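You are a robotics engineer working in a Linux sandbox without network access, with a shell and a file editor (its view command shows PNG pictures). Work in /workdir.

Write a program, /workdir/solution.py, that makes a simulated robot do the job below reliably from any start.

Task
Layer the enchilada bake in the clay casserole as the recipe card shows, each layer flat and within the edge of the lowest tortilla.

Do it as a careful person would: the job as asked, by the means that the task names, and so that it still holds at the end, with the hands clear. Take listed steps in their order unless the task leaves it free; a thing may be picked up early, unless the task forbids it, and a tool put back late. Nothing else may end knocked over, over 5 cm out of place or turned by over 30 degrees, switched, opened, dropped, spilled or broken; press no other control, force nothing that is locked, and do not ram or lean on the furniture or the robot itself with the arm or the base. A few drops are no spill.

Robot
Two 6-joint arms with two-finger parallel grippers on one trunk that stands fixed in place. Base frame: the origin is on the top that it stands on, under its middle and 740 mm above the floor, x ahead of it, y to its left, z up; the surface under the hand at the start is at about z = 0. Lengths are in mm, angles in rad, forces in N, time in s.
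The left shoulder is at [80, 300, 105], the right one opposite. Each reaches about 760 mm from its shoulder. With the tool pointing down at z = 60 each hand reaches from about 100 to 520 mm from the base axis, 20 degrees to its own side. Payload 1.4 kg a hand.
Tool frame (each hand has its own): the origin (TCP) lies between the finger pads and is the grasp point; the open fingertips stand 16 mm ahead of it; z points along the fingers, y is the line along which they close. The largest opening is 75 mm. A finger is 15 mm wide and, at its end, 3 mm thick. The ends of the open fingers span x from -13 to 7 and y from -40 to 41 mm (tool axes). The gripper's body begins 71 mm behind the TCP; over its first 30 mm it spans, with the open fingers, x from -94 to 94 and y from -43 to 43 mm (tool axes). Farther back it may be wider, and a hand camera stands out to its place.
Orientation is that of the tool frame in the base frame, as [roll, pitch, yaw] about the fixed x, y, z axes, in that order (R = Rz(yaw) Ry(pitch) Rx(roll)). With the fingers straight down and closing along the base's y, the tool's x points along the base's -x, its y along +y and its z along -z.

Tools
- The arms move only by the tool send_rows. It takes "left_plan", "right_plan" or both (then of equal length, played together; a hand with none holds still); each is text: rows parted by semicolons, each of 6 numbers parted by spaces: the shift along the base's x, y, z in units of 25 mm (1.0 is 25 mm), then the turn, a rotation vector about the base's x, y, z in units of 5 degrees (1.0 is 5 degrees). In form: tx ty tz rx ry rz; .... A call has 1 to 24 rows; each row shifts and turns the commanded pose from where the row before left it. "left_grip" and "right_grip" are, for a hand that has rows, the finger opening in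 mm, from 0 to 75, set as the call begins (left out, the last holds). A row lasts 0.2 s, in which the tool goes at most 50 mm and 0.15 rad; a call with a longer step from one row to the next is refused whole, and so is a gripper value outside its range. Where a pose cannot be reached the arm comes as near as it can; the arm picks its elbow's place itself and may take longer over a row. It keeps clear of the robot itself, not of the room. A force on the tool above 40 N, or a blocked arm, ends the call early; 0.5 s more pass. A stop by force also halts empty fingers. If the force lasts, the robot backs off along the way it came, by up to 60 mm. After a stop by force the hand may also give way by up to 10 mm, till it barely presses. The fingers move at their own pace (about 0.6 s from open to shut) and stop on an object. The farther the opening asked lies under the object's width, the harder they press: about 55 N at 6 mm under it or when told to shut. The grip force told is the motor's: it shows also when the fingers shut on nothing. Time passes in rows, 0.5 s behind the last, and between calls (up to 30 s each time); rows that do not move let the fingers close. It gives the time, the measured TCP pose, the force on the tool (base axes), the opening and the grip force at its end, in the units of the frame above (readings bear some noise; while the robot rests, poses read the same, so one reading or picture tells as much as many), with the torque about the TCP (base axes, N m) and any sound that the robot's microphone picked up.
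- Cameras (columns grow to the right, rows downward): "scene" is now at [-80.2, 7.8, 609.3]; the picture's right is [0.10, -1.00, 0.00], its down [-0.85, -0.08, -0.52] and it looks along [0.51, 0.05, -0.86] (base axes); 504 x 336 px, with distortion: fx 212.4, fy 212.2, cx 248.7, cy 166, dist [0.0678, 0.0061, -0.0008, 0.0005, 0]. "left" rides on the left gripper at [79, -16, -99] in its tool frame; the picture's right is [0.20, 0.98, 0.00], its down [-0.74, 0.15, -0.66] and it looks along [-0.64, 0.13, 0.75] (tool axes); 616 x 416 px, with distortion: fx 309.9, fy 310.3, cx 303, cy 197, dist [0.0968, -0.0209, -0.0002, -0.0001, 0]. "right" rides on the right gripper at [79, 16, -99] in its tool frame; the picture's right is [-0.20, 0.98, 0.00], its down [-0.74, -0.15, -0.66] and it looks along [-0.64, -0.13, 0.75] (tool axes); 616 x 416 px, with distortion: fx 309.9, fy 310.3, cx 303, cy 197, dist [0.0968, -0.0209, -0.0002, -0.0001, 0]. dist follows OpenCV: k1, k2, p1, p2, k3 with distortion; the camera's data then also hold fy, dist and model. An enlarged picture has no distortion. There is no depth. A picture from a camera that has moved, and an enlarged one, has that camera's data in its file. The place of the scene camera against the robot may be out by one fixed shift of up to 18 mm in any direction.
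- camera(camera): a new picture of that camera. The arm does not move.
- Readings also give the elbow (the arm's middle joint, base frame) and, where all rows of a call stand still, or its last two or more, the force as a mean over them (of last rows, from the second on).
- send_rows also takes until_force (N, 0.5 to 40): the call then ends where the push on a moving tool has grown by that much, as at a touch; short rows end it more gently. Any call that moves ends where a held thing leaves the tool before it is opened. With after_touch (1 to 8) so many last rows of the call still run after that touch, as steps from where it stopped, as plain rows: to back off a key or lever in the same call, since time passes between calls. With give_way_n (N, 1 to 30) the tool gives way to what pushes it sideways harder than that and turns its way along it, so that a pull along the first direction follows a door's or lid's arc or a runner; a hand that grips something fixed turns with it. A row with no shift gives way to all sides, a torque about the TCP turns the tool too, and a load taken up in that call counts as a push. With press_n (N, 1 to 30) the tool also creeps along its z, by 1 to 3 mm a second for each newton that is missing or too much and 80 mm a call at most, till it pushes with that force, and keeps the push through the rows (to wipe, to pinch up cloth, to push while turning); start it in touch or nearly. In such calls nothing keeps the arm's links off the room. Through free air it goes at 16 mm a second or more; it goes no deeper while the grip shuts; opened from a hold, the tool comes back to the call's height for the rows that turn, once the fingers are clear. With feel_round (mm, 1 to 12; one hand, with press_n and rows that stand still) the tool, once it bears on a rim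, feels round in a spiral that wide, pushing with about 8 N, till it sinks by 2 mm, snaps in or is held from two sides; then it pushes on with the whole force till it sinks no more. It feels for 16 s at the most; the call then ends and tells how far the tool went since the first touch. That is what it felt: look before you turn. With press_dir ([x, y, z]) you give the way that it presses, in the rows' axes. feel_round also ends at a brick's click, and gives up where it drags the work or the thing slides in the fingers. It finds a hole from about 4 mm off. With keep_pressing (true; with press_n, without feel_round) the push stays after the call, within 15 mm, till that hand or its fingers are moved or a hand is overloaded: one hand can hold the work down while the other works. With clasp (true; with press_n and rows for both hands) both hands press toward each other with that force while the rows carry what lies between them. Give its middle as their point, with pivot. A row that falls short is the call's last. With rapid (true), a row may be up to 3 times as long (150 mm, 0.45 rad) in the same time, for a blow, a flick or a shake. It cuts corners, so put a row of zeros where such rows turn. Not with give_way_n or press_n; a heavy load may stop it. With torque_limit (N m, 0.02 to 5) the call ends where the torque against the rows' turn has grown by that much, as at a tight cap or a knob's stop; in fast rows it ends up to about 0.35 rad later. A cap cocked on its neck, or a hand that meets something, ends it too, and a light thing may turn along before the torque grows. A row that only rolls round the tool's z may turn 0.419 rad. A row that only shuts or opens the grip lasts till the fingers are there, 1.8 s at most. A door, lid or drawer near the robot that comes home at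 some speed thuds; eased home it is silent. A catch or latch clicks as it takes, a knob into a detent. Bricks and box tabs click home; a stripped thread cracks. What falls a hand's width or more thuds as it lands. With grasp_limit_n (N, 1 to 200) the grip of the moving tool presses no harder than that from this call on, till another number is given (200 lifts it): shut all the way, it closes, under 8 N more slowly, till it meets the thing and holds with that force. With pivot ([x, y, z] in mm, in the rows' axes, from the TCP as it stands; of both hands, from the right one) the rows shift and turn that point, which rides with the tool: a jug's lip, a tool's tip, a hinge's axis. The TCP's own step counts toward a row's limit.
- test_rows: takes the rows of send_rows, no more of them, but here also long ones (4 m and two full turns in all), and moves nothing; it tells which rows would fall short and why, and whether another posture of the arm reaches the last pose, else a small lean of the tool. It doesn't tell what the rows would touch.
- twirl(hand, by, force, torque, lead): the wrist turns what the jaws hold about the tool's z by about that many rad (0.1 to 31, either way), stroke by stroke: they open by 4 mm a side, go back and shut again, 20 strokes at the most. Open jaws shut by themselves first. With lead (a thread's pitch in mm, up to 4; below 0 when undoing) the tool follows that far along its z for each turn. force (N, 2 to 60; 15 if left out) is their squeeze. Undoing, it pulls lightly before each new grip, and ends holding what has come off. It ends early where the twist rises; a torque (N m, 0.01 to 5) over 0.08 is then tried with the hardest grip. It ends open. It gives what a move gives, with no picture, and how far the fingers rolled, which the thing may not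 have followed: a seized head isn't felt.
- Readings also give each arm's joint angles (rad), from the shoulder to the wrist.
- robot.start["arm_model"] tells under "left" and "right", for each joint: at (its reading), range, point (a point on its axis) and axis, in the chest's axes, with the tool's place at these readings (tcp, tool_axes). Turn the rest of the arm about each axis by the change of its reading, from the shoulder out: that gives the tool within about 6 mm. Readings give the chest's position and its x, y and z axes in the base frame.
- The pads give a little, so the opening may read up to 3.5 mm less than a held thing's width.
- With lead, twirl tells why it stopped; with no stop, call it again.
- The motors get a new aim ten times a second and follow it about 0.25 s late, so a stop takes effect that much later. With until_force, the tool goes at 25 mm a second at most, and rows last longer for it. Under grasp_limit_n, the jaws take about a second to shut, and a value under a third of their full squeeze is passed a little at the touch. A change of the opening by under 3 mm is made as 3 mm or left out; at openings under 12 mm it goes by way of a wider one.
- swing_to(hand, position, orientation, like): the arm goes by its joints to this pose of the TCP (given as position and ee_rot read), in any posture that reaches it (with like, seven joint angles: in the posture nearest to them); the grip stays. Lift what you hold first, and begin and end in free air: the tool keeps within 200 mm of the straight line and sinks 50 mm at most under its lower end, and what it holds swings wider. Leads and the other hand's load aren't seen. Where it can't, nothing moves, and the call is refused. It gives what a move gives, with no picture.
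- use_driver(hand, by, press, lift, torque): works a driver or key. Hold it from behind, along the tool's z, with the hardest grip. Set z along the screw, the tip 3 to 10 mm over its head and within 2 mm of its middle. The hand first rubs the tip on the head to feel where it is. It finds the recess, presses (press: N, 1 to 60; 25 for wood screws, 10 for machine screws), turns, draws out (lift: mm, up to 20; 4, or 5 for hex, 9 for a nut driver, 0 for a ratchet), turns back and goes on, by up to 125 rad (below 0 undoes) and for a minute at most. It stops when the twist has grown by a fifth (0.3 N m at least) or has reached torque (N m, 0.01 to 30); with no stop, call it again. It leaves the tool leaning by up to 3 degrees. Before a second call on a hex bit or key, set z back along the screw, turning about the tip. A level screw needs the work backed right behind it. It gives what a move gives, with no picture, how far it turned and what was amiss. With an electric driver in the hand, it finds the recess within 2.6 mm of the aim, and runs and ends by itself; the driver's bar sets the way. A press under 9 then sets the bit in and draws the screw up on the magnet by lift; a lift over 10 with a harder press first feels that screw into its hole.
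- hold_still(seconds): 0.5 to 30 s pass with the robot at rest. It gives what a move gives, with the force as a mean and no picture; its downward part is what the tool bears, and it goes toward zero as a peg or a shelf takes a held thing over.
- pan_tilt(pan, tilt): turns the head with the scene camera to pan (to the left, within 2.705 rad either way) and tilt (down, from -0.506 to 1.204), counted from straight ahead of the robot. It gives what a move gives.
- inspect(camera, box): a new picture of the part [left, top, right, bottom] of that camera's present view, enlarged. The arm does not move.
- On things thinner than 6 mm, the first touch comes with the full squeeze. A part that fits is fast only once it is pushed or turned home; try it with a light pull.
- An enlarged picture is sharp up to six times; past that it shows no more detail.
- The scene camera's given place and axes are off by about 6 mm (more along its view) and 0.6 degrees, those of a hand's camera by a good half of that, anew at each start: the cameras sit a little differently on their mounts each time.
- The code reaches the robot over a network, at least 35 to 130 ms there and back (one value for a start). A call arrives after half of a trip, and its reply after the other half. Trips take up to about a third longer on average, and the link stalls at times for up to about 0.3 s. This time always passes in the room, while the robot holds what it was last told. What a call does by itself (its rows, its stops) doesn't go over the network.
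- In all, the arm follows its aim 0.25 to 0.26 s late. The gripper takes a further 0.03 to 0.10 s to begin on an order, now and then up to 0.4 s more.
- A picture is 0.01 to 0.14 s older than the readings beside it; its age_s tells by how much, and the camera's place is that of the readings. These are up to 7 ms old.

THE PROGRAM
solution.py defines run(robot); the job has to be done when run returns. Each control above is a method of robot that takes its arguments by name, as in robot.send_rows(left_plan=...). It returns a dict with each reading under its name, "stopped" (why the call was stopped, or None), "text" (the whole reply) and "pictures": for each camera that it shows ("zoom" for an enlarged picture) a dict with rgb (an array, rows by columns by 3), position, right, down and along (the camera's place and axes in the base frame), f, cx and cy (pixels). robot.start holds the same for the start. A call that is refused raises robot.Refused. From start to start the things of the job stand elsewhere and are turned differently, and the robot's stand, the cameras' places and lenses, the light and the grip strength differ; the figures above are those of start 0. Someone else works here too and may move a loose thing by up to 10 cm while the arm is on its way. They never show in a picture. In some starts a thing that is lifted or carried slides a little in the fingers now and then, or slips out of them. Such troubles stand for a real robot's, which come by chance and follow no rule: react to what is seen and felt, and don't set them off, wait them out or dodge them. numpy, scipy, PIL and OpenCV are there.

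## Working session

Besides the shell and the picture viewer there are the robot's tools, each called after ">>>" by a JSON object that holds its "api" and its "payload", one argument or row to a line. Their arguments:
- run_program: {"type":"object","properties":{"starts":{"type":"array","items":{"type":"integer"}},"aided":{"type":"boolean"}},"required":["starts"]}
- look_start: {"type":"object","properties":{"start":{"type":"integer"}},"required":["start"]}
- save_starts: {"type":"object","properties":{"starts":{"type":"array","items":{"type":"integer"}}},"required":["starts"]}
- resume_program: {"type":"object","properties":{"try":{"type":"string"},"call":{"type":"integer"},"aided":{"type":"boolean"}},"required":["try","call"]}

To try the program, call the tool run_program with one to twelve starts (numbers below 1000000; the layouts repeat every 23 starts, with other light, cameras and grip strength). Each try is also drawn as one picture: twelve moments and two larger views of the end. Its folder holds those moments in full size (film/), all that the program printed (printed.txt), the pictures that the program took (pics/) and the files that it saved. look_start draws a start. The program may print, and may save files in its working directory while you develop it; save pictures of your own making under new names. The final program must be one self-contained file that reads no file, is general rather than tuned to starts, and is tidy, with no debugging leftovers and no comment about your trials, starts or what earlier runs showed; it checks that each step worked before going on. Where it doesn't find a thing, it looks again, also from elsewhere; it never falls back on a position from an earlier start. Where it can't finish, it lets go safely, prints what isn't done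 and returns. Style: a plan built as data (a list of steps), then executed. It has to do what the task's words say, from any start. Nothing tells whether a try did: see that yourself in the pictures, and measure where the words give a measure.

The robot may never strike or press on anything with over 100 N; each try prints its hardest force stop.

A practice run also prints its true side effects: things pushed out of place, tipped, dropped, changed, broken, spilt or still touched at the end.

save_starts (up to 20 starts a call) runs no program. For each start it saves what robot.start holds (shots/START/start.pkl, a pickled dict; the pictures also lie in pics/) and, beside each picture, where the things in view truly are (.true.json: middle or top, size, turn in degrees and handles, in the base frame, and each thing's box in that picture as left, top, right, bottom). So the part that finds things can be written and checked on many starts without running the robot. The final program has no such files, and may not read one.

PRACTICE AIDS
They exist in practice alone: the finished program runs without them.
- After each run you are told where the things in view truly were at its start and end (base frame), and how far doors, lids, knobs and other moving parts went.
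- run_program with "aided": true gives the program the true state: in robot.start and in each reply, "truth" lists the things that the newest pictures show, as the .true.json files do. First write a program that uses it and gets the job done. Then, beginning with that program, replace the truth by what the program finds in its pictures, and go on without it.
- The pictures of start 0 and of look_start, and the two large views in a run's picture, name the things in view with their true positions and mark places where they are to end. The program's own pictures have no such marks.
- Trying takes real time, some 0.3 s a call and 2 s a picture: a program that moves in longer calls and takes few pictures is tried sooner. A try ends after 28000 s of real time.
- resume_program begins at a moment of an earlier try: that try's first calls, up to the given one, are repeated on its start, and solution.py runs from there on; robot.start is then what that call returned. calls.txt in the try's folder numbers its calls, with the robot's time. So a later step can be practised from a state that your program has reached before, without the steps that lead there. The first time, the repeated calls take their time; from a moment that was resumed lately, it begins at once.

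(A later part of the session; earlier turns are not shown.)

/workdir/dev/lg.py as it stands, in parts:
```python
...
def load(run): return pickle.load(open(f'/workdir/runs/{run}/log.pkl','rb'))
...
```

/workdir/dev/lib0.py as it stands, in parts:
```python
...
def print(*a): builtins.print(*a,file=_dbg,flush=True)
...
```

```bash
cd /workdir && cat src/p5_room.py src/p6_skills.py; cat exp3.py; cat dev/log.py dev/aid.py dev/tail.py mk.sh dry.sh dev/fake.py
```

```text
# ------------------------------------------------------------------------------------ planning

@dataclass
class Room:
    """What the arms have to keep clear of: the casserole, the card, the walls, the low things and each other."""
    arms: list
    dish: np.ndarray = None
    card: np.ndarray = None
    back_wall: float = np.inf
    right_wall: float = -np.inf
    racks: list = field(default_factory=list)

    def on_card(self, points):
        """Points in the card's frame: x into its face, z up along it."""
        face = self.card @ spin(Y, CARD_LEAN)
        return (points - place_of(face)) @ face[:3, :3]

    def distance(self, points):
        """How far each point is from the nearest tall thing, below 0 inside it."""
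        gaps = [self.back_wall - points[..., X], points[..., Y] - self.right_wall]
        if self.dish is not None:
            out = norm(points[..., :2] - self.dish[:2])
            inner = np.interp(points[..., Z], [DISH_FLOOR, DISH.height], [DISH_FLOOR_RADIUS, DISH.radius - RIM_WIDTH])
            gaps.append(np.max([inner - out, out - DISH.radius, points[..., Z] - DISH.height], 0))
        if self.card is not None:
            local = self.on_card(points)
            gaps.append(np.max([-local[..., X], abs(local[..., Y]) - CARD_WIDTH / 2,
                                points[..., Z] - CARD_HEIGHT * np.cos(CARD_LEAN)], 0))
        return np.min(gaps, 0)

    def headroom(self, points):
        """How far each point is from the slate, the racks and the toppings."""
        mounds = self.racks + [(arm.model.centre(m), m.kind.radius) for arm in self.arms
                               for m in arm.model.known(*TOPPINGS)]
        gap = points[..., Z] - SLATE_HEIGHT
        near = points[..., Z] < 60
        low = points[near]
        gap[near] = np.min([gap[near], *(np.maximum(norm(low[:, :2] - top[:2]) - radius, low[:, Z] - top[Z])
                                         for top, radius in mounds)], 0)
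        return gap

    def hides(self, points, eye):
        """Which of the points can't be seen from there for the card or the casserole."""
        hidden = np.zeros(np.broadcast_shapes(points.shape, eye.shape)[:-1], bool)
        if self.card is not None:
            near, far = self.on_card(eye), self.on_card(points)
            crossing = far + (near - far) * far[..., :1] / (far[..., :1] - near[..., :1] + 1e-9)
            hidden |= (far[..., X] > -3) & (abs(crossing[..., Y]) < CARD_WIDTH / 2 + 6) & (crossing[..., Z] < CARD_HEIGHT)
        if self.dish is not None:
            crossing = points + (eye - points) * (DISH.height - points[..., 2:]) / (eye[..., 2:] - points[..., 2:])
            hidden |= (norm(crossing[..., :2] - self.dish[:2]) < DISH.radius) & (points[..., Z] < DISH.height)
        return hidden

    def open_table(self, points, eye):
        """Which of the points lie on a part of the table that can be seen from there."""
        return (self.distance(points) > 0) & ~self.hides(points, eye)

    def clearance(self, arm, q, opening, low=False, load=None):
        """How much room the arm has at each set of joint readings, in mm; below 0 where it can't go.

        With low, the fingers may be down among the low things. load holds points of what hangs
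        from the fingertips.
        """
        result = np.full(q.shape[:-1], -np.inf)
        within = joint_room(q) > 0
        q = q[within]
        links = arm.model.links(q)
        fingers, body = (carry(links[-1], points) for points in hand_shape(arm.side, opening))
        if load is not None:
            body = np.concatenate([body, tip_of(links[-1])[:, None] + load], 1)
        hand, balls = np.concatenate([fingers, body], 1), housings(links)
        gaps = [self.distance(hand).min(1), (self.distance(balls) - HOUSING_RADII).min(1),
                self.headroom(body if low else hand).min(1), self_clearance(arm.side, q, opening),
                250 * joint_room(q), 100 * (ELBOW_STRAIGHT - q[:, 2])]
        for other in self.arms:
            if other is not arm:
                spine = place_of(np.array(arm_links(other.side, other.joints)))
                gaps += [from_segment(np.concatenate([body, balls], 1), a, b).min(1) - girth
                         for a, b, girth in zip(spine, spine[1:], (90, 110, 120, 160))]
        result[within] = np.min(gaps, 0)
        return result

    def pose_clearance(self, arm, poses, opening, low=False, load=None):
        return self.clearance(arm, arm.model.joints(poses), opening, low, load)


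def raised(poses, height):
    return shift(UP * height) @ poses


def stance(arm, heading, reach, height, pitch):
    """Joint angles that hold the fingertips straight out from the shoulder."""
    return arm.model.joints(tip_pose(at_height(arm.base + np.asarray(reach)[..., None] * level(heading), height),
                                     heading, np.radians(pitch)))


def route(arm, room, goal, opening, load=None):
    """Stations on a short and clear way to these joint angles."""
    ends = np.array([arm.joints, goal])
    wanted = min(18, room.clearance(arm, ends, opening, load=load).min() - 2)
    if room.clearance(arm, np.linspace(*ends, 24), opening, load=load).min() >= wanted:
        return [goal]
    heading, posture, roll = grid(-arm.side * np.linspace(*ends[:, 0], 3), range(3), [*ends[:, 5], 0])
    hubs = stance(arm, heading, *np.array([[260, 205, 68], [340, 185, 72], [210, 150, 82]])[posture].T)
    hubs[:, 5] = roll
    above = [arm.model.joints(raised(arm.model.tool(ends), height)) for height in (30, 75)]
    stations = np.concatenate([*above, hubs])
    stations = np.r_[ends, stations[room.clearance(arm, stations, opening, load=load) >= wanted]]
    a, b = np.triu_indices(len(stations), 1)
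    clear = room.clearance(arm, np.linspace(stations[a], stations[b], 14), opening, load=load).min(0)
    costs = np.zeros((len(stations),) * 2)
    costs[a, b] = np.where(clear >= min(wanted, 6),
                           0.5 + norm(stations[a] - stations[b]) + 0.2 * np.maximum(wanted - clear, 0), 0)
    onward = dijkstra(costs, directed=False, indices=1, return_predecessors=True)[1]
    if onward[0] < 0:
        raise Trouble(f"the {arm.name} arm has no clear way")
    way = [onward[0]]
    while way[-1] != 1:
        way.append(onward[way[-1]])
    return list(stations[way])


def viewpoint(arm, room, points, distance, opening, unlike=()):
    """Joint angles from which the hand camera has a steep, open view of the points, unlike some earlier ones."""
    centre = points.mean(0)
    width, height = arm.model.lens.size
    turn, pitch, roll, column, far = grid(np.radians([-70, -35, 0, 35, 70]), np.radians(np.arange(45, 110, 9)),
                                          np.radians(np.arange(-108, 109, 24)), [0.2, 0.35, 0.5, 0.65, 0.8], [1, 1.3])
    tools = tip_pose(np.zeros(3), bearing(centre - arm.base) + turn, pitch, roll)
    cameras = tools @ arm.model.mounted()
    spots = np.c_[column * width, (0.2 + 0.4 * abs(column - 0.5)) * height]
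    rays = np.einsum("nij,nj->ni", cameras[:, :3, :3], arm.model.lens.rays(spots))
    eyes = centre - (far * distance)[:, None] * rays
    poses = shift(eyes - place_of(cameras)) @ tools
    joints = arm.model.joints(poses)
    usable = room.clearance(arm, joints, opening) > 22
    if not usable.any():
        raise Trouble(f"the {arm.name} camera can't get a view")
    shown = lookup(arm.model.free_view(opening), arm.model.project(poses[usable] @ arm.model.mounted(), points))
    shown &= ~room.hides(points, eyes[usable, None])
    joints = joints[usable]
    score = 2 * shown.mean(-1) - 2 * rays[usable, Z] - 0.4 * far[usable] - 0.12 * norm(joints - arm.joints)
    for earlier in unlike:
        score += 0.6 * np.minimum(norm(joints - earlier), 1.0)
    return joints[score.argmax()]


def resting(arm, room):
    """Joint angles at which the arm is drawn in and turned out of the other one's way."""
    options = stance(arm, arm.side * np.radians(np.arange(45, -20, -5)), 215, 160, 76)
    return options[np.minimum(room.clearance(arm, options, arm.opening), 22).argmax()]


# ------------------------------------------------------------------------------------- handling

FINGER_LEAN = np.radians(19)
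SHEET_OPENING, SHEET_DEPTH, SHEET_CLEARANCE = 26.0, 12.0, 3.0
BITE = {TORTILLA: 20.0, CHEESE: 20.0}


@dataclass
class EdgeGrasp:
    """The fingers at a sheet's edge, one over it and one under it in a gap of the rack."""
    tip: np.ndarray
    heading: float
    pitch: float
    roll: float

    @property
    def forward(self):
        return level(self.heading) * np.cos(self.pitch)[..., None] - UP * np.sin(self.pitch)[..., None]

    def pose(self, back=0.0):
        return tip_pose(self.tip - back * self.forward, self.heading, self.pitch, self.roll, FINGER_LEAN)


def edge_grasp(outline, centre, heading, pitch, roll):
    spokes = outline - centre
    radius = np.interp(heading + np.pi, bearing(spokes), norm(spokes), period=2 * np.pi)
    grasp = EdgeGrasp(centre - radius[..., None] * level(heading) - 0.5 * UP, heading, pitch, roll)
    upward = np.cross(grasp.forward, level(heading + np.pi / 2))
    grasp.tip = grasp.tip + SHEET_DEPTH * grasp.forward + (SHEET_OPENING / 2 - SHEET_CLEARANCE) * upward
    return grasp


def choose_edge(arm, room, kind, outline, centre, slats):
    """The best heading, pitch and roll for taking a sheet by its edge, and what that costs."""
    along, offset = slats
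    gap, end, pitch, roll = grid(offset + SLAT_PITCH[kind] * np.array([-1, 0, 1]), [1, -1],
                                 np.radians(np.arange(48, 80, 3)), [-np.pi / 2, np.pi / 2])
    skew = np.arcsin(np.clip(gap / (kind.radius - 5), -1, 1))
    heading = along - end * skew + (end < 0) * np.pi
    grasps = edge_grasp(outline, centre, heading, pitch, roll)
    spare = np.min([joint_room(arm.model.joints(pose))
                    for pose in (grasps.pose(), grasps.pose(30), raised(grasps.pose(), 25))], 0)
    cost = (np.degrees(abs(skew)) / 6 + np.degrees(abs(pitch - np.radians(57))) / 6 - 3 * np.minimum(spare, 0.3))
    cost[(spare < 0.04) | (abs(skew) > 0.8) | (room.hand_clearance(arm, grasps.pose(), SHEET_OPENING, True) < 8)] = np.inf
    best = cost.argmin()
    return cost[best], (heading[best], pitch[best], roll[best])


def peeling(arm, grasp, height):
    """Poses that lift a sheet off its rack, tipping the hand over no more than the wrist needs."""
    poses, pitch = [], grasp.pitch
    for part in np.linspace(0.12, 1, 7):
        tip = at_height(grasp.tip + 40 * part * level(grasp.heading), grasp.tip[Z] + part * (height - grasp.tip[Z]))
        pitches = pitch + np.radians(np.arange(0, 70, 2))
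        options = tip_pose(tip, grasp.heading, pitches, grasp.roll, FINGER_LEAN)
        usable = reachable(arm, options, 0.04)
        if not usable.any():
            break
        pitch = pitches[usable.argmax()]
        poses.append(options[usable.argmax()])
    return poses


def trailing(kind, target, heading, pitch, roll):
    """Poses that bring a hanging sheet over the dish, set its far edge down and draw it out flat."""
    free = 2 * kind.radius - BITE[kind]
    way = [(kind.radius - 25, max(free + 25, DISH.height + free + 18 - target[Z])),
           (kind.radius - 10, free - 2),
           (kind.radius - 10 - 0.42 * free, 0.62 * free),
           (BITE[kind] - kind.radius + 10, 20),
           (BITE[kind] - kind.radius + 2, 9)]
    return np.array([tip_pose(target + ahead * level(heading) + up * UP, heading, pitch, roll, FINGER_LEAN)
                     for ahead, up in way])


def choose_trailing(arm, room, kind, target, roll):
    turn, pitch = grid(np.radians(np.arange(-60, 61, 10)), np.radians([50, 54, 58, 62, 66]))
    heading = bearing(target - arm.base) + turn
    poses = trailing(kind, target, heading, pitch, roll)
    spare = joint_room(arm.model.joints(poses)).min(0)
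    clear = room.hand_clearance(arm, poses, 14, True).min(0)
    cost = abs(turn) + np.degrees(abs(pitch - np.radians(58))) / 6 - 3 * np.minimum(spare, 0.25) - np.minimum(clear, 15) / 10
    cost[(spare < 0.04) | (clear < 2)] = np.inf
    if not np.isfinite(cost.min()):
        raise Trouble(f"the {arm.name} arm can't lay a sheet in the casserole")
    return heading[cost.argmin()], pitch[cost.argmin()]
def body(robot):
    arms, room, things = survey(robot)
    for arm in arms.values(): go(arm, room, resting(arm, room), 75)
    for h, name in (('left', 'tort'), ('right', 'chee')):
        arm = arms[h]; robot.tag = name; kind = KIND[name]
        for t in [t for t in things if name in t['name']]:
            seen = []
            for k in range(2):
                go(arm, room, viewpoint(arm, room, ring(np.array(t['centre']), kind.radius + 35, 24), 250, 26, seen), 75, pace=36, grip=26); seen.append(arm.joints); refit(arm, arm.look())
        go(arm, room, resting(arm, room), 26)
    robot.tag = 'scan'
    for az in (55, 25, -5, -35, -65):
        p = at_height(arm.base + 470 * level(np.radians(az)), 10)
        if room.distance(p) < -60: continue
        try: go(arm, room, viewpoint(arm, room, ring(p, 130, 16), 280, 75), 75, pace=36, grip=75); refit(arm, arm.look())
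        except Trouble as e: dbg(e)
    for t in [t for t in things if t['name'][:4] in ('mush', 'onio', 'jala')][::2]:
        robot.tag = 'close'; c = np.array(t['centre'])
        try:
            go(arm, room, viewpoint(arm, room, ring(c, 45, 12), 190, 56), 75, pace=36, grip=56); refit(arm, arm.look())
            hd, pitch = grid(np.radians(np.arange(0, 360, 10)), np.radians(np.arange(46, 90, 4))); P = raised(tip_pose(c, hd, pitch), 55)
            cost = abs(pitch - 1.3) * 2 - np.minimum(room.pose_clearance(arm, P, 56), 25) / 10 + .2 * abs(np.sin((hd - bearing(c - arm.base)) / 2))
            robot.tag = 'pre'; go(arm, room, P[cost.argmin()], 56, pace=36); refit(arm, arm.look())
        except Trouble as e: dbg(e)


import pickle, builtins, time
np.set_printoptions(precision=1, suppress=True, linewidth=170)
_dbg = open('dbg.txt', 'w')
def dbg(*a): builtins.print(*a, file=_dbg, flush=True)
class Spy:
    def __init__(s, robot):
        s.robot, s.start, s.Refused, s.calls, s.time = robot, robot.start, robot.Refused, [], 0
        s.truth = robot.start.get('truth'); s.tag = ''
    def __getattr__(s, name):
        def call(**kw):
            r = getattr(s.robot, name)(**kw)
            s.calls.append((name, kw, s.tag, {k: ({c: {a: b for a, b in p.items() if a != 'rgb'} for c, p in v.items()} if k == 'pictures' else v) for k, v in r.items()}))
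            s.time = r.get('time', s.time)
            if r.get('pictures') and r.get('truth'): s.truth = r['truth']
            w = [l for l in r['text'].split('\n') if 'short' in l or 'reach' in l or 'leant' in l or 'sound' in l or 'heard' in l]
            if r['stopped'] or w: dbg('   !!', len(s.calls), r['stopped'], w)
            return r
        return call
    def zoom(s, p, size=260):
        c = s.start['pictures']['scene']; v = np.array(p) - c['position']; d = v @ c['along']
        x, y = v @ c['right'] / d, v @ c['down'] / d; k = 1 + c['dist'][0] * (x * x + y * y)
        u, w = c['cx'] + c['f'] * x * k, c['cy'] + c['f'] * y * k; hw = c['f'] * size / d / 2
        H, W = c['rgb'].shape[:2]
        b = [int(max(0, u - hw)), int(max(0, w - hw * 2 / 3)), int(min(W - 1, u + hw)), int(min(H - 1, w + hw * 2 / 3))]
        if b[2] > b[0] + 10 and b[3] > b[1] + 10: s.inspect(camera='scene', box=b)
    def true(s, name, near):
        L = [t for t in s.truth or [] if name in t['name']]
        return min(L, key=lambda t: norm(np.array(t['centre']) - near)) if L else None
    def save(s):
        st = {k: ({c: {a: b for a, b in p.items() if a != 'rgb'} for c, p in v.items()} if k == 'pictures' else v) for k, v in s.start.items()}
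        pickle.dump((st, s.calls), open('log.pkl', 'wb'))
KIND = {'tort': TORTILLA, 'chee': CHEESE, 'cass': DISH}
def true_room(room, things):
    dish = room.dish = np.array([t for t in things if 'cass' in t['name']][0]['centre'])
    dx, dy = (-90, -350) if dish[1] < -100 else (0, -100) if dish[1] < 80 else (0, 0)
    room.card = shift([543 + dx, 126 + dy, 0]); room.right_wall = -475 + dy; room.back_wall = 750 + dx
def go(arm, room, pose, opening, load=None, pace=30, **kw):
    arm.swing(route(arm, room, arm.model.joints(pose) if pose.ndim == 2 else pose, opening, load), pace, **kw)
def refit(arm, shot, reaches=(10, 5, 3)):
    m = arm.model; cam = m.camera(shot.joints); before = arm.tip
    vis = [l for l in arm.marks if lookup(shot.free, m.project(cam, l.outline(m.state))).sum() > 15 and norm(l.centre(m.state) - place_of(cam)) < 480]
    if vis: m.fit_landmarks(shot, vis, reaches)
    dbg('   fit', arm.name, [(l.kind.name[:3], round(float(l.support), 2)) for l in vis], 'jump', arm.tip - before)
def survey(robot):
    arms = {h: Arm(robot, h) for h in SIDES}; room = Room(list(arms.values())); things = list(robot.start['truth']); shots = {}
    for h, arm in arms.items():
        shots[h] = []; robot.tag = 'survey'
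        for roll in (0, 55, 110, -55, -110):
            q = stance(arm, 0., 225, 195, 72); q[5] = np.radians(roll)
            arm.swing([q], 36); shots[h].append(arm.look())
            things += [t for t in robot.truth if not any(o['name'] == t['name'] and norm(np.array(o['centre']) - t['centre']) < 8 for o in things)]
    for h, arm in arms.items():
        m = arm.model; m.fit_fingers(shots[h], 75.); arm.marks = []
        for t in things:
            for n, k in KIND.items():
                if n in t['name']:
                    l = m.add(k, np.array(t['centre'])); arm.marks.append(l); i = l.index.start; m.covariance[i, i] = m.covariance[i + 1, i + 1] = .5
        for k, sh in enumerate(shots[h] * 2):
            sh.free = m.free_view(75.); m.move_on(sh.joints); refit(arm, sh, (30, 16, 8, 4, 3) if k < 3 else (10, 5, 3))
        dbg(h, m.state[:19] * np.r_[[100] * 10, [1] * 6, [100] * 3])
    true_room(room, things)
    return arms, room, things
def run(robot):
    robot = Spy(robot)
    try: body(robot)
    except Exception:
        import traceback; dbg(traceback.format_exc())
    dbg('end', robot.time); robot.save()
#!/bin/bash
cat src/p*.py dev/log.py dev/aid.py ${1:-exp.py} dev/tail.py > solution.py
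#!/bin/bash
mkdir -p /workdir/tmp/f; cd /workdir/tmp/f; python3 -c "import sys; sys.path.insert(0,'/workdir/dev'); from fake import Fake; exec(open('/workdir/solution.py').read()); run(Fake($1))"; grep -v "fit" dbg.txt | cut -c1-170
"""Kinematic stand-in for the robot, for catching errors in planning code."""
import pickle,sys,json,glob,os,numpy as np
from scipy.spatial.transform import Rotation
class Fake:
    class Refused(Exception): pass
    def __init__(s,n):
        s.start=pickle.load(open(f'/workdir/shots/{n}/start.pkl','rb')); T=[]
        for f in glob.glob(f'/workdir/shots/{n}/pics/*.true.json'):
            for t in json.load(open(f))['things']:
                if not any(o['name']==t['name'] and o['centre']==t['centre'] for o in T): T.append(t)
        s.start['truth']=T; s.r={k:v for k,v in s.start.items() if k!='pictures'}; s.r['text']=''; s.r['stopped']=None
    def send_rows(s,**a):
        for h in ('left','right'):
            if h+'_plan' not in a: continue
            p=np.array(s.r[h+'_position'],float);R=Rotation.from_euler('xyz',s.r[h+'_ee_rot'])
            for row in a[h+'_plan'].split(';'):
                v=np.array(row.split(),float); p=p+v[:3]*25; R=Rotation.from_rotvec(v[3:]*5,degrees=True)*R; s.r['time']+=.2
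            s.r[h+'_position']=p; s.r[h+'_ee_rot']=R.as_euler('xyz'); s.r['time']+=.6
            if h+'_grip' in a: s.r[h+'_gripper_width']=a[h+'_grip'] or (25 if a.get('grasp_limit_n',200)<50 else 2)
        return dict(s.r)
    def camera(s,camera): return dict(stopped=None,text='',pictures={camera:dict(s.start['pictures'][camera],rgb=np.full((416,616,3),128,np.uint8))},truth=s.start['truth'])
    def inspect(s,camera,box): return s.camera('left')
```

```bash
cd /workdir && cat dev/ds.py dev/lg.py an19.py dev/layouts.py mont.py; cat exp.py
```

```text
import sys; sys.path.insert(0,'/workdir/dev')
from lg import *
import json
def all_things(st,calls):
    T=list(st['truth'])
    for c in calls:
        for t in c[3].get('truth') or []:
            if not any(o['name']==t['name'] and norm(np.array(o['centre'])-t['centre'])<8 for o in T): T.append(t)
    return T
def shots_of(run):
    st,calls=load(run); P=pics(run,calls); out=[]; last={h:st for h in SIDES}
    for i,(name,kw,tag,r) in enumerate(calls):
        if name=='send_rows':
            for h in SIDES: last[h]=r
        if i in P and name=='camera' and kw['camera'] in SIDES:
            h=kw['camera']; out.append(dict(h=h,tag=tag,file=P[i],q=solve_joints(SIDES[h],rpose(last[h],h)),w=last[h][h+'_gripper_width'],i=i))
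    return st,calls,out
RUNS=[f'013_start{s}' for s in (0,1,2,3,6,7,8,9,10,12,15,17)]
def rgb(f): return np.array(Image.open(f).convert('RGB'))
def fresh(run,st,h):
    pic=dict(st['pictures'][h],rgb=rgb(f'/workdir/runs/{run}/pics/000_{h}.png'))
    return Calibration(SIDES[h],solve_joints(SIDES[h],rpose(st,h)),pic)
def mkshot(m,x): return Shot(rgb(x['file']),x['q'],m.free_view(x['w']))
KIND={'tort':TORTILLA,'chee':CHEESE,'cass':DISH}; TOP={'mush':MUSHROOM,'onio':ONION,'jala':JALAPENO}
def kind_of(t): return next((k for n,k in KIND.items() if n in t['name']),None)
def dataset(tags=None,runs=None):
    D=pickle.load(open('/workdir/tmp/cal13.pkl','rb'))
    for run,(st,S,T) in D.items():
        if runs and run not in runs: continue
        M={h:fresh(run,st,h) for h in SIDES}
        for x in S:
            if tags and x['tag'] not in tags: continue
            m=M[x['h']]; m.state=x['state'][:25].copy(); m.covariance=x['cov'][:25,:25].copy(); m.landmarks=[]
            yield run,m,mkshot(m,x),x,T
import pickle,glob,sys,numpy as np
from PIL import Image
exec(''.join(open(f).read() for f in sorted(glob.glob('/workdir/src/p*.py'))))
np.set_printoptions(precision=2, suppress=True, linewidth=170)
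def load(run): return pickle.load(open(f'/workdir/runs/{run}/log.pkl','rb'))
def rpose(r,h): return make_pose(r[h+'_position'],Rotation.from_euler('xyz',r[h+'_ee_rot']).as_matrix())
def pics(run,calls):
    fs=[f for f in sorted(glob.glob(f'/workdir/runs/{run}/pics/*.png'),key=lambda f:int(f.split('/')[-1].split('_')[0])) if '/000_' not in f]
    idx=[i for i,c in enumerate(calls) if c[3].get('pictures')]
    assert len(fs)==len(idx),(len(fs),len(idx))
    return dict(zip(idx,fs))
def track(run):
    st,calls=load(run); cmd={h:rpose(st,h) for h in SIDES}; out=[]; ok={h:True for h in SIDES}
    for i,(name,kw,t,r) in enumerate(calls):
        if name!='send_rows': continue
        for h in SIDES:
            if h+'_plan' in kw:
                P=cmd[h]; Ps=[P]
                for row in kw[h+'_plan'].split(';'):
                    v=np.array(row.split(),float); P=make_pose(place_of(P)+25*v[:3],Rotation.from_rotvec(v[3:]*5,degrees=True).as_matrix()@P[:3,:3]); Ps.append(P)
                cmd[h]=P
                if 'short' in r['text']: ok[h]=False
                if r['stopped']: cmd[h]=rpose(r,h); ok[h]=True; continue
                if ok[h]: out.append(dict(i=i,h=h,tag=t,grip=kw.get(h+'_grip'),A=solve_joints(SIDES[h],np.array(Ps)),q=solve_joints(SIDES[h],rpose(r,h)),r=r))
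    return out
import sys; sys.path.insert(0,'/workdir/dev')
from ds import *
import time,types
for run in RUNS[int(sys.argv[1])::2]:
    st,calls,S=shots_of(run); T=all_things(st,calls); views=[]; t0=time.time(); out=[]; M={}
    def err(m,l):
        t=min([t for t in T if t['name'][:4] in l.kind.name or l.kind.name[:4] in t['name']],key=lambda t:norm(m.centre(l)-t['centre'])); e=(m.centre(l)-t['centre']-(5*UP if l.kind in TOPPINGS else 0))
        return l.kind.name[:2]+str(e[:3 if l.kind in TOPPINGS else 2].round().astype(int).tolist()).replace(' ','')
    for h in SIDES:
        m=M[h]=fresh(run,st,h); shots=[mkshot(m,x) for x in S if x['h']==h and x['tag']=='survey']
        m.fit_fingers(shots,75.)
        for sh in shots*2:
            sh.free=m.free_view(75.); m.move_on(sh.joints); spot_rounds(m,sh,True)
        views+=[(m,sh) for sh in shots]
        out.append(h[0]+': '+' '.join(err(m,l) for l in m.landmarks))
    t1=time.time(); room=Room([types.SimpleNamespace(model=m) for m in M.values()])
    room.dish=[m.centre(l) for m in M.values() for l in m.known(DISH)][0]
    room.card,sc=find_card(views,room)
    d,s1=find_wall(views[5:],room,vector(150,-350,0),vector(650,-350,0),vector(0,-1,0)); room.right_wall=-350-d
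    d,s2=find_wall(views[5:],room,vector(500,room.right_wall+20,0),vector(500,room.right_wall+400,0),vector(1,0,0)); room.back_wall=500+d
    print(run[9:],*out,'\n    card',place_of(room.card)[:2],np.degrees(bearing(room.card[:3,0])).round(1),round(sc,2),'walls',room.right_wall,round(s1,2),500+d,round(s2,2),'t %.1f %.1f'%(t1-t0,time.time()-t1),flush=True)
    m=M['right']; t1=time.time()
    for x in S:
        if x['h']=='right' and x['tag']!='survey':
            sh=mkshot(m,x); m.move_on(sh.joints); spot_rounds(m,sh)
            if x['tag'] in('scan','close','pre'): spot_toppings(m,sh,room,place_of(m.camera(sh.joints)),330,1.5)
    print('   ',len(m.known(*TOPPINGS)),' '.join(err(m,l) for l in m.landmarks),'t %.0f'%(time.time()-t1),flush=True)
import sys; sys.path.insert(0,'/workdir/dev')
from ds import *
import re,os
L={k:[] for k in range(23)}
def add(n,T):
    for t in T:
        if not any(o['name']==t['name'] and norm(np.array(o['centre'])-t['centre'])<25 for o in L[n%23]): L[n%23].append(dict(t,start=n))
for run in sorted(glob.glob('/workdir/runs/013*')):
    st,calls=load(os.path.basename(run)); add(int(run.split('start')[1]),all_things(st,calls))
for d in sorted(glob.glob('/workdir/shots/*'),key=lambda d:int(os.path.basename(d))):
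    for f in glob.glob(d+'/pics/*.true.json'): add(int(os.path.basename(d)),json.load(open(f))['things'])
pickle.dump(L,open('/workdir/tmp/layouts.pkl','wb'))
for k,T in L.items():
    top=[t for t in T if t['name'][:4] in('mush','onio','jala')]
    card=[(t['centre'][:2],t['yaw']) for t in T if 'card' in t['name']]
    r=sorted([(round(min(norm((np.array(t['centre'])-arm_base(s))[:2]) for s in(1,-1))),t['name'][0],t['centre'][0],t['centre'][1]) for t in top])[-3:]
    print(k,sorted({t['start'] for t in T}),len(top),len([t for t in T if kind_of(t)]),card,r)
import cv2,sys,numpy as np
def mont(files,cols,out,scale=1.0,labels=None):
    ims=[cv2.imread(f) if isinstance(f,str) else f for f in files]
    ims=[cv2.resize(i,None,fx=scale,fy=scale,interpolation=cv2.INTER_CUBIC if scale>1 else cv2.INTER_AREA) for i in ims]
    h=max(i.shape[0] for i in ims);w=max(i.shape[1] for i in ims)
    rows=(len(ims)+cols-1)//cols
    M=np.zeros((rows*h,cols*w,3),np.uint8)
    for k,i in enumerate(ims):
        r,c=divmod(k,cols);M[r*h:r*h+i.shape[0],c*w:c*w+i.shape[1]]=i
        if labels: cv2.putText(M,str(labels[k]),(c*w+4,r*h+16),0,0.55,(255,255,0),2)
    cv2.imwrite(out,M)
if __name__=='__main__':
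    out,cols,scale=sys.argv[1],int(sys.argv[2]),float(sys.argv[3])
    import os
    mont(sys.argv[4:],cols,out,scale,[os.path.basename(f)[:-4] for f in sys.argv[4:]])


def go(arm, room, pose, opening, floor=0, pace=28, **kw):
    arm.swing(route(arm, room, arm.model.joints(pose) if pose.ndim == 2 else pose, opening, floor), pace, **kw)
def refit(arm, shot, reaches=(10, 5, 3)):
    m = arm.model; cam = m.camera(shot.joints); before = arm.tip
    vis = [l for l in arm.marks if lookup(shot.free, m.project(cam, l.outline(m.state))).sum() > 15 and norm(l.centre(m.state) - place_of(cam)) < 480]
    if vis: m.fit_landmarks(shot, vis, reaches)
    dbg('   fit', arm.name, [(l.kind.name[:3], round(float(l.support), 2)) for l in vis], 'jump', arm.tip - before)
def park(arm, room):
    toward = bearing(room.dish - arm.base); az = toward + arm.side * np.radians(72)
    go(arm, room, tip_pose(at_height(arm.base + 200 * level(az), 150), az, np.radians(78)), arm.opening)
def body(robot):
    T = robot.start['truth']; KIND = {'tort': TORTILLA, 'chee': CHEESE, 'cass': DISH}
    arms = {h: Arm(robot, h) for h in SIDES}; room = Room(); things = list(T)
    shots = {}
    for h, arm in arms.items():
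        az = bearing(arm.tip - arm.base); tip = at_height(arm.base + 225 * level(az), 195); shots[h] = []
        robot.tag = 'survey'
        for roll in (0, 55, 110, -55, -110):
            q = arm.model.joints(tip_pose(tip, az, np.radians(72))); q[5] = np.radians(roll)
            arm.swing([q], 34); shots[h].append(arm.look())
            things += [t for t in robot.truth if not any(o['name'] == t['name'] and norm(np.array(o['centre']) - t['centre']) < 8 for o in things)]
    for h, arm in arms.items():
        m = arm.model; m.fit_fingers(shots[h], 75.); arm.marks = []
        for t in things:
            for n, k in KIND.items():
                if n in t['name'] and (k is DISH or (k is TORTILLA) == (h == 'left')):
                    l = m.add(k, np.array(t['centre'])); arm.marks.append(l); i = l.index.start; m.covariance[i, i] = m.covariance[i + 1, i + 1] = .5
        for k, sh in enumerate(shots[h] * 2):
            sh.free = m.free_view(75.); m.move_on(sh.joints); refit(arm, sh, (30, 16, 8, 4, 3) if k < 3 else (10, 5, 3))
        dbg(h, m.state[:19] * np.r_[[100] * 10, [1] * 6, [100] * 3])
    dish = room.dish = np.array([t for t in things if 'cass' in t['name']][0]['centre'])
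    room.card = shift([543 - 90 * (dish[1] < -100), dish[1], 0])
    for arm in arms.values(): park(arm, room)
    height = 7.; laid = []
    for step in STEPS:
        robot.tag = step; dbg('==', step, 't', robot.time)
        if step in ('tort', 'chee'):
            kind = KIND[step]; arm = arms['left' if step == 'tort' else 'right']; m = arm.model
            mark = min([l for l in arm.marks if l.kind is kind], key=lambda l: norm(l.centre(m.state) - dish))
            go(arm, room, viewpoint(arm, room, ring(mark.centre(m.state), kind.radius + 20, 24), 230, SHEET_OPENING), 75, grip=SHEET_OPENING)
            shot = arm.look(); t = robot.true(step, mark.centre(m.state))
            if norm((t['centre'] - mark.centre(m.state))[:2]) > 6: dbg('MOVED', t['centre']); m.reset(mark, np.array(t['centre']))
            refit(arm, shot); c = mark.centre(m.state)
            slats = find_slats(m, shot, kind, c); dbg('   slats', np.degrees(slats[0]), slats[1:], 'centre', c, t['centre'])
            cost, ang = choose_edge(arm, room, kind, mark.outline(m.state), c, slats[:2]); dbg('   edge', cost, np.degrees(ang))
            g = edge_grasp(mark.outline(m.state), c, *ang)
            go(arm, room, raised(g.pose(30), 25), SHEET_OPENING); arm.glide(g.pose(24)); refit(arm, arm.look())
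            g = edge_grasp(mark.outline(m.state), mark.centre(m.state), *ang)
            arm.glide(g.pose(SHEET_DEPTH + 4), pace=6); arm.settle(g.pose(SHEET_DEPTH + 4)); dbg('   pre', arm.tip - tip_of(g.pose(SHEET_DEPTH + 4)))
            arm.glide(g.pose(), pace=5); dbg('   in', arm.tip - g.tip, arm.force); arm.settle(g.pose(), 2, 1); arm.look()
            arm.grip(0); dbg('   shut', arm.opening, arm.tip - g.tip, arm.force)
            arm.look(); t = robot.true(step, c); dbg('   sheet moved', t and t['centre'] - c)
            arm.marks.remove(mark)
            arm.glide(*peeling(arm, g, 2 * kind.radius + 20), pace=12); dbg('   up', arm.opening, arm.tip)
            if arm.opening < .5:
                dbg('MISSED'); park(arm, room); continue
            target = at_height(laid[0] if laid else dish, height)
            hd, pitch = choose_trailing(arm, room, kind, target, g.roll); P = trailing(kind, target, hd, pitch, g.roll)
            dbg('   lay', np.degrees([hd, pitch, g.roll]))
            def where(tag):
                t = robot.true(step, arm.tip); F = spin(Z, hd)
                if t: dbg('   ', tag, 'tip', seen_from(F, (arm.tip - target)[None])[0], 'centre', seen_from(F, np.array([t['centre']]) - target)[0], 'corners', seen_from(F, np.array(t['own_corners']) - target).round().tolist(), t['lies_open'])
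            go(arm, room, P[0], 0, floor=2 * kind.radius + 10, pace=18); robot.zoom(dish + [0, 0, 90], 380); where('over')
            arm.glide(*P[1:3], pace=8); robot.zoom(dish + [0, 0, 50], 340); where('mid')
            arm.glide(*P[3:], pace=7); arm.settle(P[-1], 1.5, 2); robot.zoom(dish + [0, 0, 30], 300); where('low')
            arm.grip(12); back = EdgeGrasp(tip_of(P[-1]), hd, pitch, g.roll)
            arm.glide(back.pose(22), raised(back.pose(30), 70), pace=10)
            go(arm, room, viewpoint(arm, room, ring(at_height(dish, 43), 100, 24), 280, 12), 12); refit(arm, arm.look())
            t = min([t for t in robot.truth if step in t['name'] and not any(norm(np.array(t['centre']) - l) < 1.5 for l in laid)], key=lambda t: norm(np.array(t['centre']) - target - [0, 0, 10]))
            F = spin(Z, hd); dbg('   RESULT', step, seen_from(F, np.array([t['centre']]) - target)[0], 'z', t['centre'][2], t['top_z'], [c[2] for c in t['own_corners']], t['lies_open'])
            laid.append(np.array(t['centre']) if norm((t['centre'] - dish)[:2]) < 40 else dish); height += 2; park(arm, room)
        else:
            todo = [t for t in things if step in t['name']]; used = None
            for k, t in enumerate(todo[:3]):
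                c = np.array(t['centre']); spot = at_height(laid[0] if laid else dish, height) + 33 * level(k * 2 * np.pi / 3)
                arm = min(arms.values(), key=lambda a: norm((c - a.base)[:2]) + 120 * (a.name == 'left')); m = arm.model
                if used and used is not arm: park(used, room)
                used = arm
                w = {'mush': 56, 'onio': 56, 'jala': 46}[step]
                go(arm, room, viewpoint(arm, room, ring(c, 35, 12), 190, w), 75, grip=w); refit(arm, arm.look())
                t = robot.true(step, c); c = np.array(t['centre'])
                hd, pitch = grid(np.radians(np.arange(0, 360, 7.5)), np.radians(np.arange(46, 100, 4)))
                tip = c - 2.5 * UP; P = tip_pose(tip, hd, pitch)
                spare = np.minimum(joint_room(m.joints(P)), joint_room(m.joints(raised(P, 45)))); clear = room.hand_clearance(arm, P, w, True)
                off = abs((hd - np.radians(t['yaw']) + np.pi / 2) % np.pi - np.pi / 2) * (step != 'jala')
                cost = np.minimum(off, np.pi / 2 - off + .3) * 2 + abs(pitch - 1.3) * 2 - 3 * np.minimum(spare, .25) - np.minimum(clear, 15) / 10
                cost[(spare < .03) | (clear < 0)] = np.inf; i = cost.argmin()
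                dbg(' ', step, c, t['yaw'], t['tilt'], arm.name, 'hd', np.degrees([hd[i], pitch[i], off[i]]), 'spare %.2f clear %.0f' % (spare[i], clear[i]), cost[i])
                if not np.isfinite(cost[i]): continue
                P, p0 = P[i], pitch[i]
                go(arm, room, raised(P, 40), w); arm.glide(raised(P, 16), pace=10); arm.settle(raised(P, 16), 2, 1); arm.glide(P, pace=6); arm.settle(P, 1.5, 2); dbg('   in', arm.tip - tip, arm.force); arm.look()
                arm.grip(0, FORCE); dbg('   shut', arm.opening, robot.calls[-1][3][arm.name + '_gripper_force'], robot.time); held = arm.opening
                try:
                    arm.glide(raised(P, 45), pace=12); arm.look(); t = robot.true(step, arm.tip); dbg('   up', arm.opening, t and (t['centre'] - arm.tip, t['tilt'], t['yaw']))
                    hd, pitch = grid(np.radians(np.arange(0, 360, 10)), p0 + np.radians(np.arange(-16, 17, 4)))
                    Q = tip_pose(spot + 4.5 * UP, hd, pitch); q = m.joints(Q)
                    spare = np.minimum(joint_room(q), joint_room(m.joints(raised(Q, 60)))); clear = room.hand_clearance(arm, Q, held + 14, True)
                    cost = abs(pitch - p0) * 6 - 3 * np.minimum(spare, .25) - np.minimum(clear, 15) / 10 + .2 * np.nan_to_num(norm(q - arm.joints)); cost[(spare < .03) | (clear < 2)] = np.inf; i = cost.argmin()
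                    dbg('   put', np.degrees([hd[i], pitch[i]]), 'spare %.2f clear %.0f' % (spare[i], clear[i]), cost[i]); Q = Q[i]
                    go(arm, room, raised(Q, 60), held, floor=50, pace=24); arm.glide(Q, pace=10); arm.settle(Q, 1.5, 2); dbg('   down', arm.tip - tip_of(Q), arm.force, arm.opening)
                    arm.grip(min(75, held + 14)); arm.glide(raised(Q, 60), pace=12); refit(arm, arm.look())
                    t = robot.true(step, spot); dbg('   RESULT', t and (t['centre'] - spot, t['tilt']))
                except Slipped as e: dbg('SLIP', e); arm.look()
            go(arm, room, viewpoint(arm, room, ring(at_height(dish, 43), 100, 24), 280, 12), 75, grip=12); refit(arm, arm.look())
            height += 10; park(arm, room)
STEPS = ['tort', 'chee', 'mush', 'tort', 'chee', 'onio', 'tort', 'chee', 'jala']; FORCE = 5
def run(robot):
    robot = Spy(robot)
    try: body(robot)
    except Exception:
        import traceback; dbg(traceback.format_exc())
    robot.save()
```

```bash
cd /workdir && ls runs | tr '\n' ' '; ls runs/013_start3 runs/013_start3/pics | head -40; python3 -c "
import pickle
L=pickle.load(open('tmp/layouts.pkl','rb'))
for t in L[0]: print({k:v for k,v in t.items() if k in ('name','centre','size','yaw','top_z')})
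print(L[0][0].keys())
"
```

```text
002_start1 004_start0 005_start13 006_start13 007_start0 007_start19 007_start31 007_start5 008_start11 008_start13 008_start4 009_start11 009_start13 009_start4 010_start0 010_start19 010_start5 011_start0 011_start12 011_start4 011_start7 012_start12 013_start0 013_start1 013_start10 013_start12 013_start15 013_start17 013_start2 013_start3 013_start6 013_start7 013_start8 013_start9 runs/013_start3:
calls.txt
dbg.txt
film
film.png
log.pkl
pics
printed.txt
solution.py

runs/013_start3/pics:
000_left.json
000_left.png
000_right.json
000_right.png
000_scene.json
000_scene.png
003_left.json
003_left.png
007_left.json
007_left.png
010_left.json
010_left.png
015_left.json
015_left.png
019_left.json
019_left.png
022_right.json
022_right.png
026_right.json
026_right.png
030_right.json
030_right.png
035_right.json
035_right.png
039_right.json
039_right.png
049_left.json
049_left.png
052_left.json
{'name': 'sauced tortilla', 'centre': [258.0, 362.0, 19.0], 'top_z': 19.0}
{'name': 'sauced tortilla', 'centre': [273.0, 527.0, 19.0], 'top_z': 19.0}
{'name': 'sauced tortilla', 'centre': [413.0, 432.0, 19.0], 'top_z': 19.0}
{'name': 'cheese slice', 'centre': [282.0, -118.0, 19.0], 'top_z': 19.0}
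{'name': 'cheese slice', 'centre': [256.0, -248.0, 19.0], 'top_z': 19.0}
{'name': 'cheese slice', 'centre': [230.0, -377.0, 19.0], 'top_z': 19.0}
{'name': 'mushroom slice', 'centre': [544.0, -336.0, 13.0], 'size': [39.0, 36.0, 10.0], 'yaw': 103.0}
{'name': 'mushroom slice', 'centre': [414.0, -219.0, 13.0], 'size': [39.0, 36.0, 10.0], 'yaw': -90.0}
{'name': 'mushroom slice', 'centre': [414.0, -299.0, 13.0], 'size': [39.0, 36.0, 10.0], 'yaw': -83.0}
{'name': 'onion slice', 'centre': [511.0, -141.0, 13.0], 'size': [45.0, 22.0, 10.0], 'yaw': -139.0}
{'name': 'onion slice', 'centre': [596.0, -124.0, 5.0], 'size': [45.0, 22.0, 10.0], 'yaw': 88.0}
{'name': 'onion slice', 'centre': [498.0, -63.0, 5.0], 'size': [45.0, 22.0, 10.0], 'yaw': -70.0}
{'name': 'jalapeno ring', 'centre': [436.0, -59.0, 5.0], 'size': [28.0, 28.0, 10.0], 'yaw': 172.0}
{'name': 'jalapeno ring', 'centre': [622.0, -341.0, 5.0], 'size': [28.0, 28.0, 10.0], 'yaw': 172.0}
{'name': 'jalapeno ring', 'centre': [487.0, -208.0, 13.0], 'size': [28.0, 28.0, 10.0], 'yaw': -179.0}
{'name': 'clay casserole', 'centre': [352.0, 129.0, 22.0], 'size': [200.0, 200.0, 43.0], 'yaw': -96.0}
{'name': 'square slatted rack', 'centre': [339.0, 439.0, 9.0], 'size': [320.0, 300.0, 18.0], 'yaw': -95.0}
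{'name': 'long slatted rack', 'centre': [256.0, -248.0, 9.0], 'size': [390.0, 135.0, 18.0], 'yaw': -101.0}
{'name': 'filling board', 'centre': [471.0, -219.0, 4.0], 'size': [240.0, 175.0, 8.0], 'yaw': -90.0}
dict_keys(['name', 'centre', 'corners', 'top_z', 'own_corners', 'lies_open', 'start'])
```

View /workdir/start0/pics/000_scene.png

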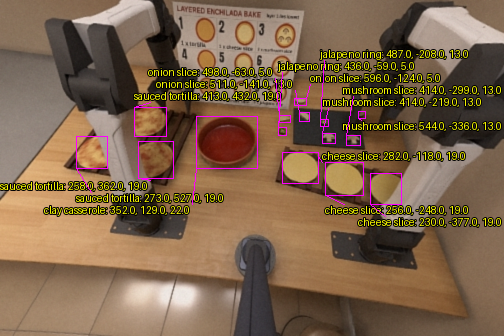

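```bash
cd /workdir && grep -v "fit " runs/011_start0/dbg.txt | cut -c1-200 | head -70; python3 mont.py tmp/m.png 4 0.62 runs/013_start3/pics/0{03,07,10,15,19}_left.png runs/013_start3/pics/0{22,26,30,35,39}_right.png runs/013_start3/pics/000_scene.png
```

```text
left [ 0.1 -1.4  1.5  4.6 -3.4  0.6  1.9  2.5 14.8  9.3 -0.8  0.6 -0.4  2.9  2.3  4.2  0.  -0.2 -0.1]
right [ 0.  -2.5 -0.1 -0.4 -1.2 -1.8  1.9  2.4 14.9 12.4  0.7  0.8 -1.3 -0.5 -1.2 -2.8 -0.4 -0.  -0.3]
== tort t 64.6
   slats -1.0 (np.float64(-10.850000000000001), np.float64(0.367590809601576)) centre [258.8 362.3  19. ] [258.0, 362.0, 19.0]
   edge 1.425617983348283 [  8.7  57.  -90. ]
   !! 40 None ["left hand out of reach, approached as far as the arm can: row 10 (row 10: the arm would meet the robot's body; short by 7.0 mm and 0.035 rad)"]
   !! 41 None ["left hand out of reach, approached as far as the arm can: row 1 (row 1: the arm would meet the robot's body; short by 5.0 mm and 0.0 rad)"]
   pre [ -2.6 -11.8  53.2]
   in [ -5.3 -13.   58.4] [0.3 1.1 1.3]
   shut 0.0 [ -4.9 -13.1  58.2] [-1.6 -0.4 -0.3]
   sheet moved [-0.8 -0.3  0. ]
   up 0.0 [239.4 346.2 217.4]
MISSED
   !! 56 None ['left hand out of reach, approached as far as the arm can: row 2 (row 2: joint 4 at its end (1 is at the shoulder); short by 20.0 mm and 0.087 rad)']
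== chee t 91.2
   slats 71.0 (np.float64(20.0), np.float64(0.20547084836013632)) centre [ 281.8 -118.9   19. ] [282.0, -118.0, 19.0]
   edge 3.0058316687221716 [48. 57. 90.]
   pre [0.3 1.3 2. ]
   in [ 7.5  6.2 11.3] [-0.2 -3.1  7.7]
   shut 0.0 [4.4 3.5 3.9] [ 0.4 -1.2  6.9]
   sheet moved [17.2 14.9  0. ]
   up 0.0 [ 280.7 -118.4  131.1]
MISSED
== mush t 116.2
   !! 77 stopped in row 15 (right hand): the arm was blocked; the commanded pose is now the measured one []
Traceback (most recent call last):
  File "solution.py", line 979, in run
    try: body(robot)
         ~~~~^^^^^^^
  File "solution.py", line 950, in body
    go(arm, room, viewpoint(arm, room, ring(c, 35, 12), 190, w), 75, grip=w); refit(arm, arm.look())
    ~~^^^^^^^^^^^^^^^^^^^^^^^^^^^^^^^^^^^^^^^^^^^^^^^^^^^^^^^^^^^^^^^^^^^^^^
  File "solution.py", line 872, in go
    arm.swing(route(arm, room, arm.model.joints(pose) if pose.ndim == 2 else pose, opening, floor), pace, **kw)
    ~~~~~~~~~^^^^^^^^^^^^^^^^^^^^^^^^^^^^^^^^^^^^^^^^^^^^^^^^^^^^^^^^^^^^^^^^^^^^^^^^^^^^^^^^^^^^^^^^^^^^^^^^^^
  File "solution.py", line 544, in swing
    self.follow(np.concatenate([self.joint_path(a, b, pace) for a, b in zip(stations, stations[1:])]), **options)
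    ~~~~~~~~~~~^^^^^^^^^^^^^^^^^^^^^^^^^^^^^^^^^^^^^^^^^^^^^^^^^^^^^^^^^^^^^^^^^^^^^^^^^^^^^^^^^^^^^^^^^^^^^^^^^^
  File "solution.py", line 520, in follow
    self.send(np.array(aims), **options)
    ~~~~~~~~~^^^^^^^^^^^^^^^^^^^^^^^^^^^
  File "solution.py", line 508, in send
    raise (Slipped if "left the tool" in reply["stopped"] else Stopped)(reply["stopped"])
<run_path>.Stopped: stopped in row 15 (right hand): the arm was blocked; the commanded pose is now the measured one
```

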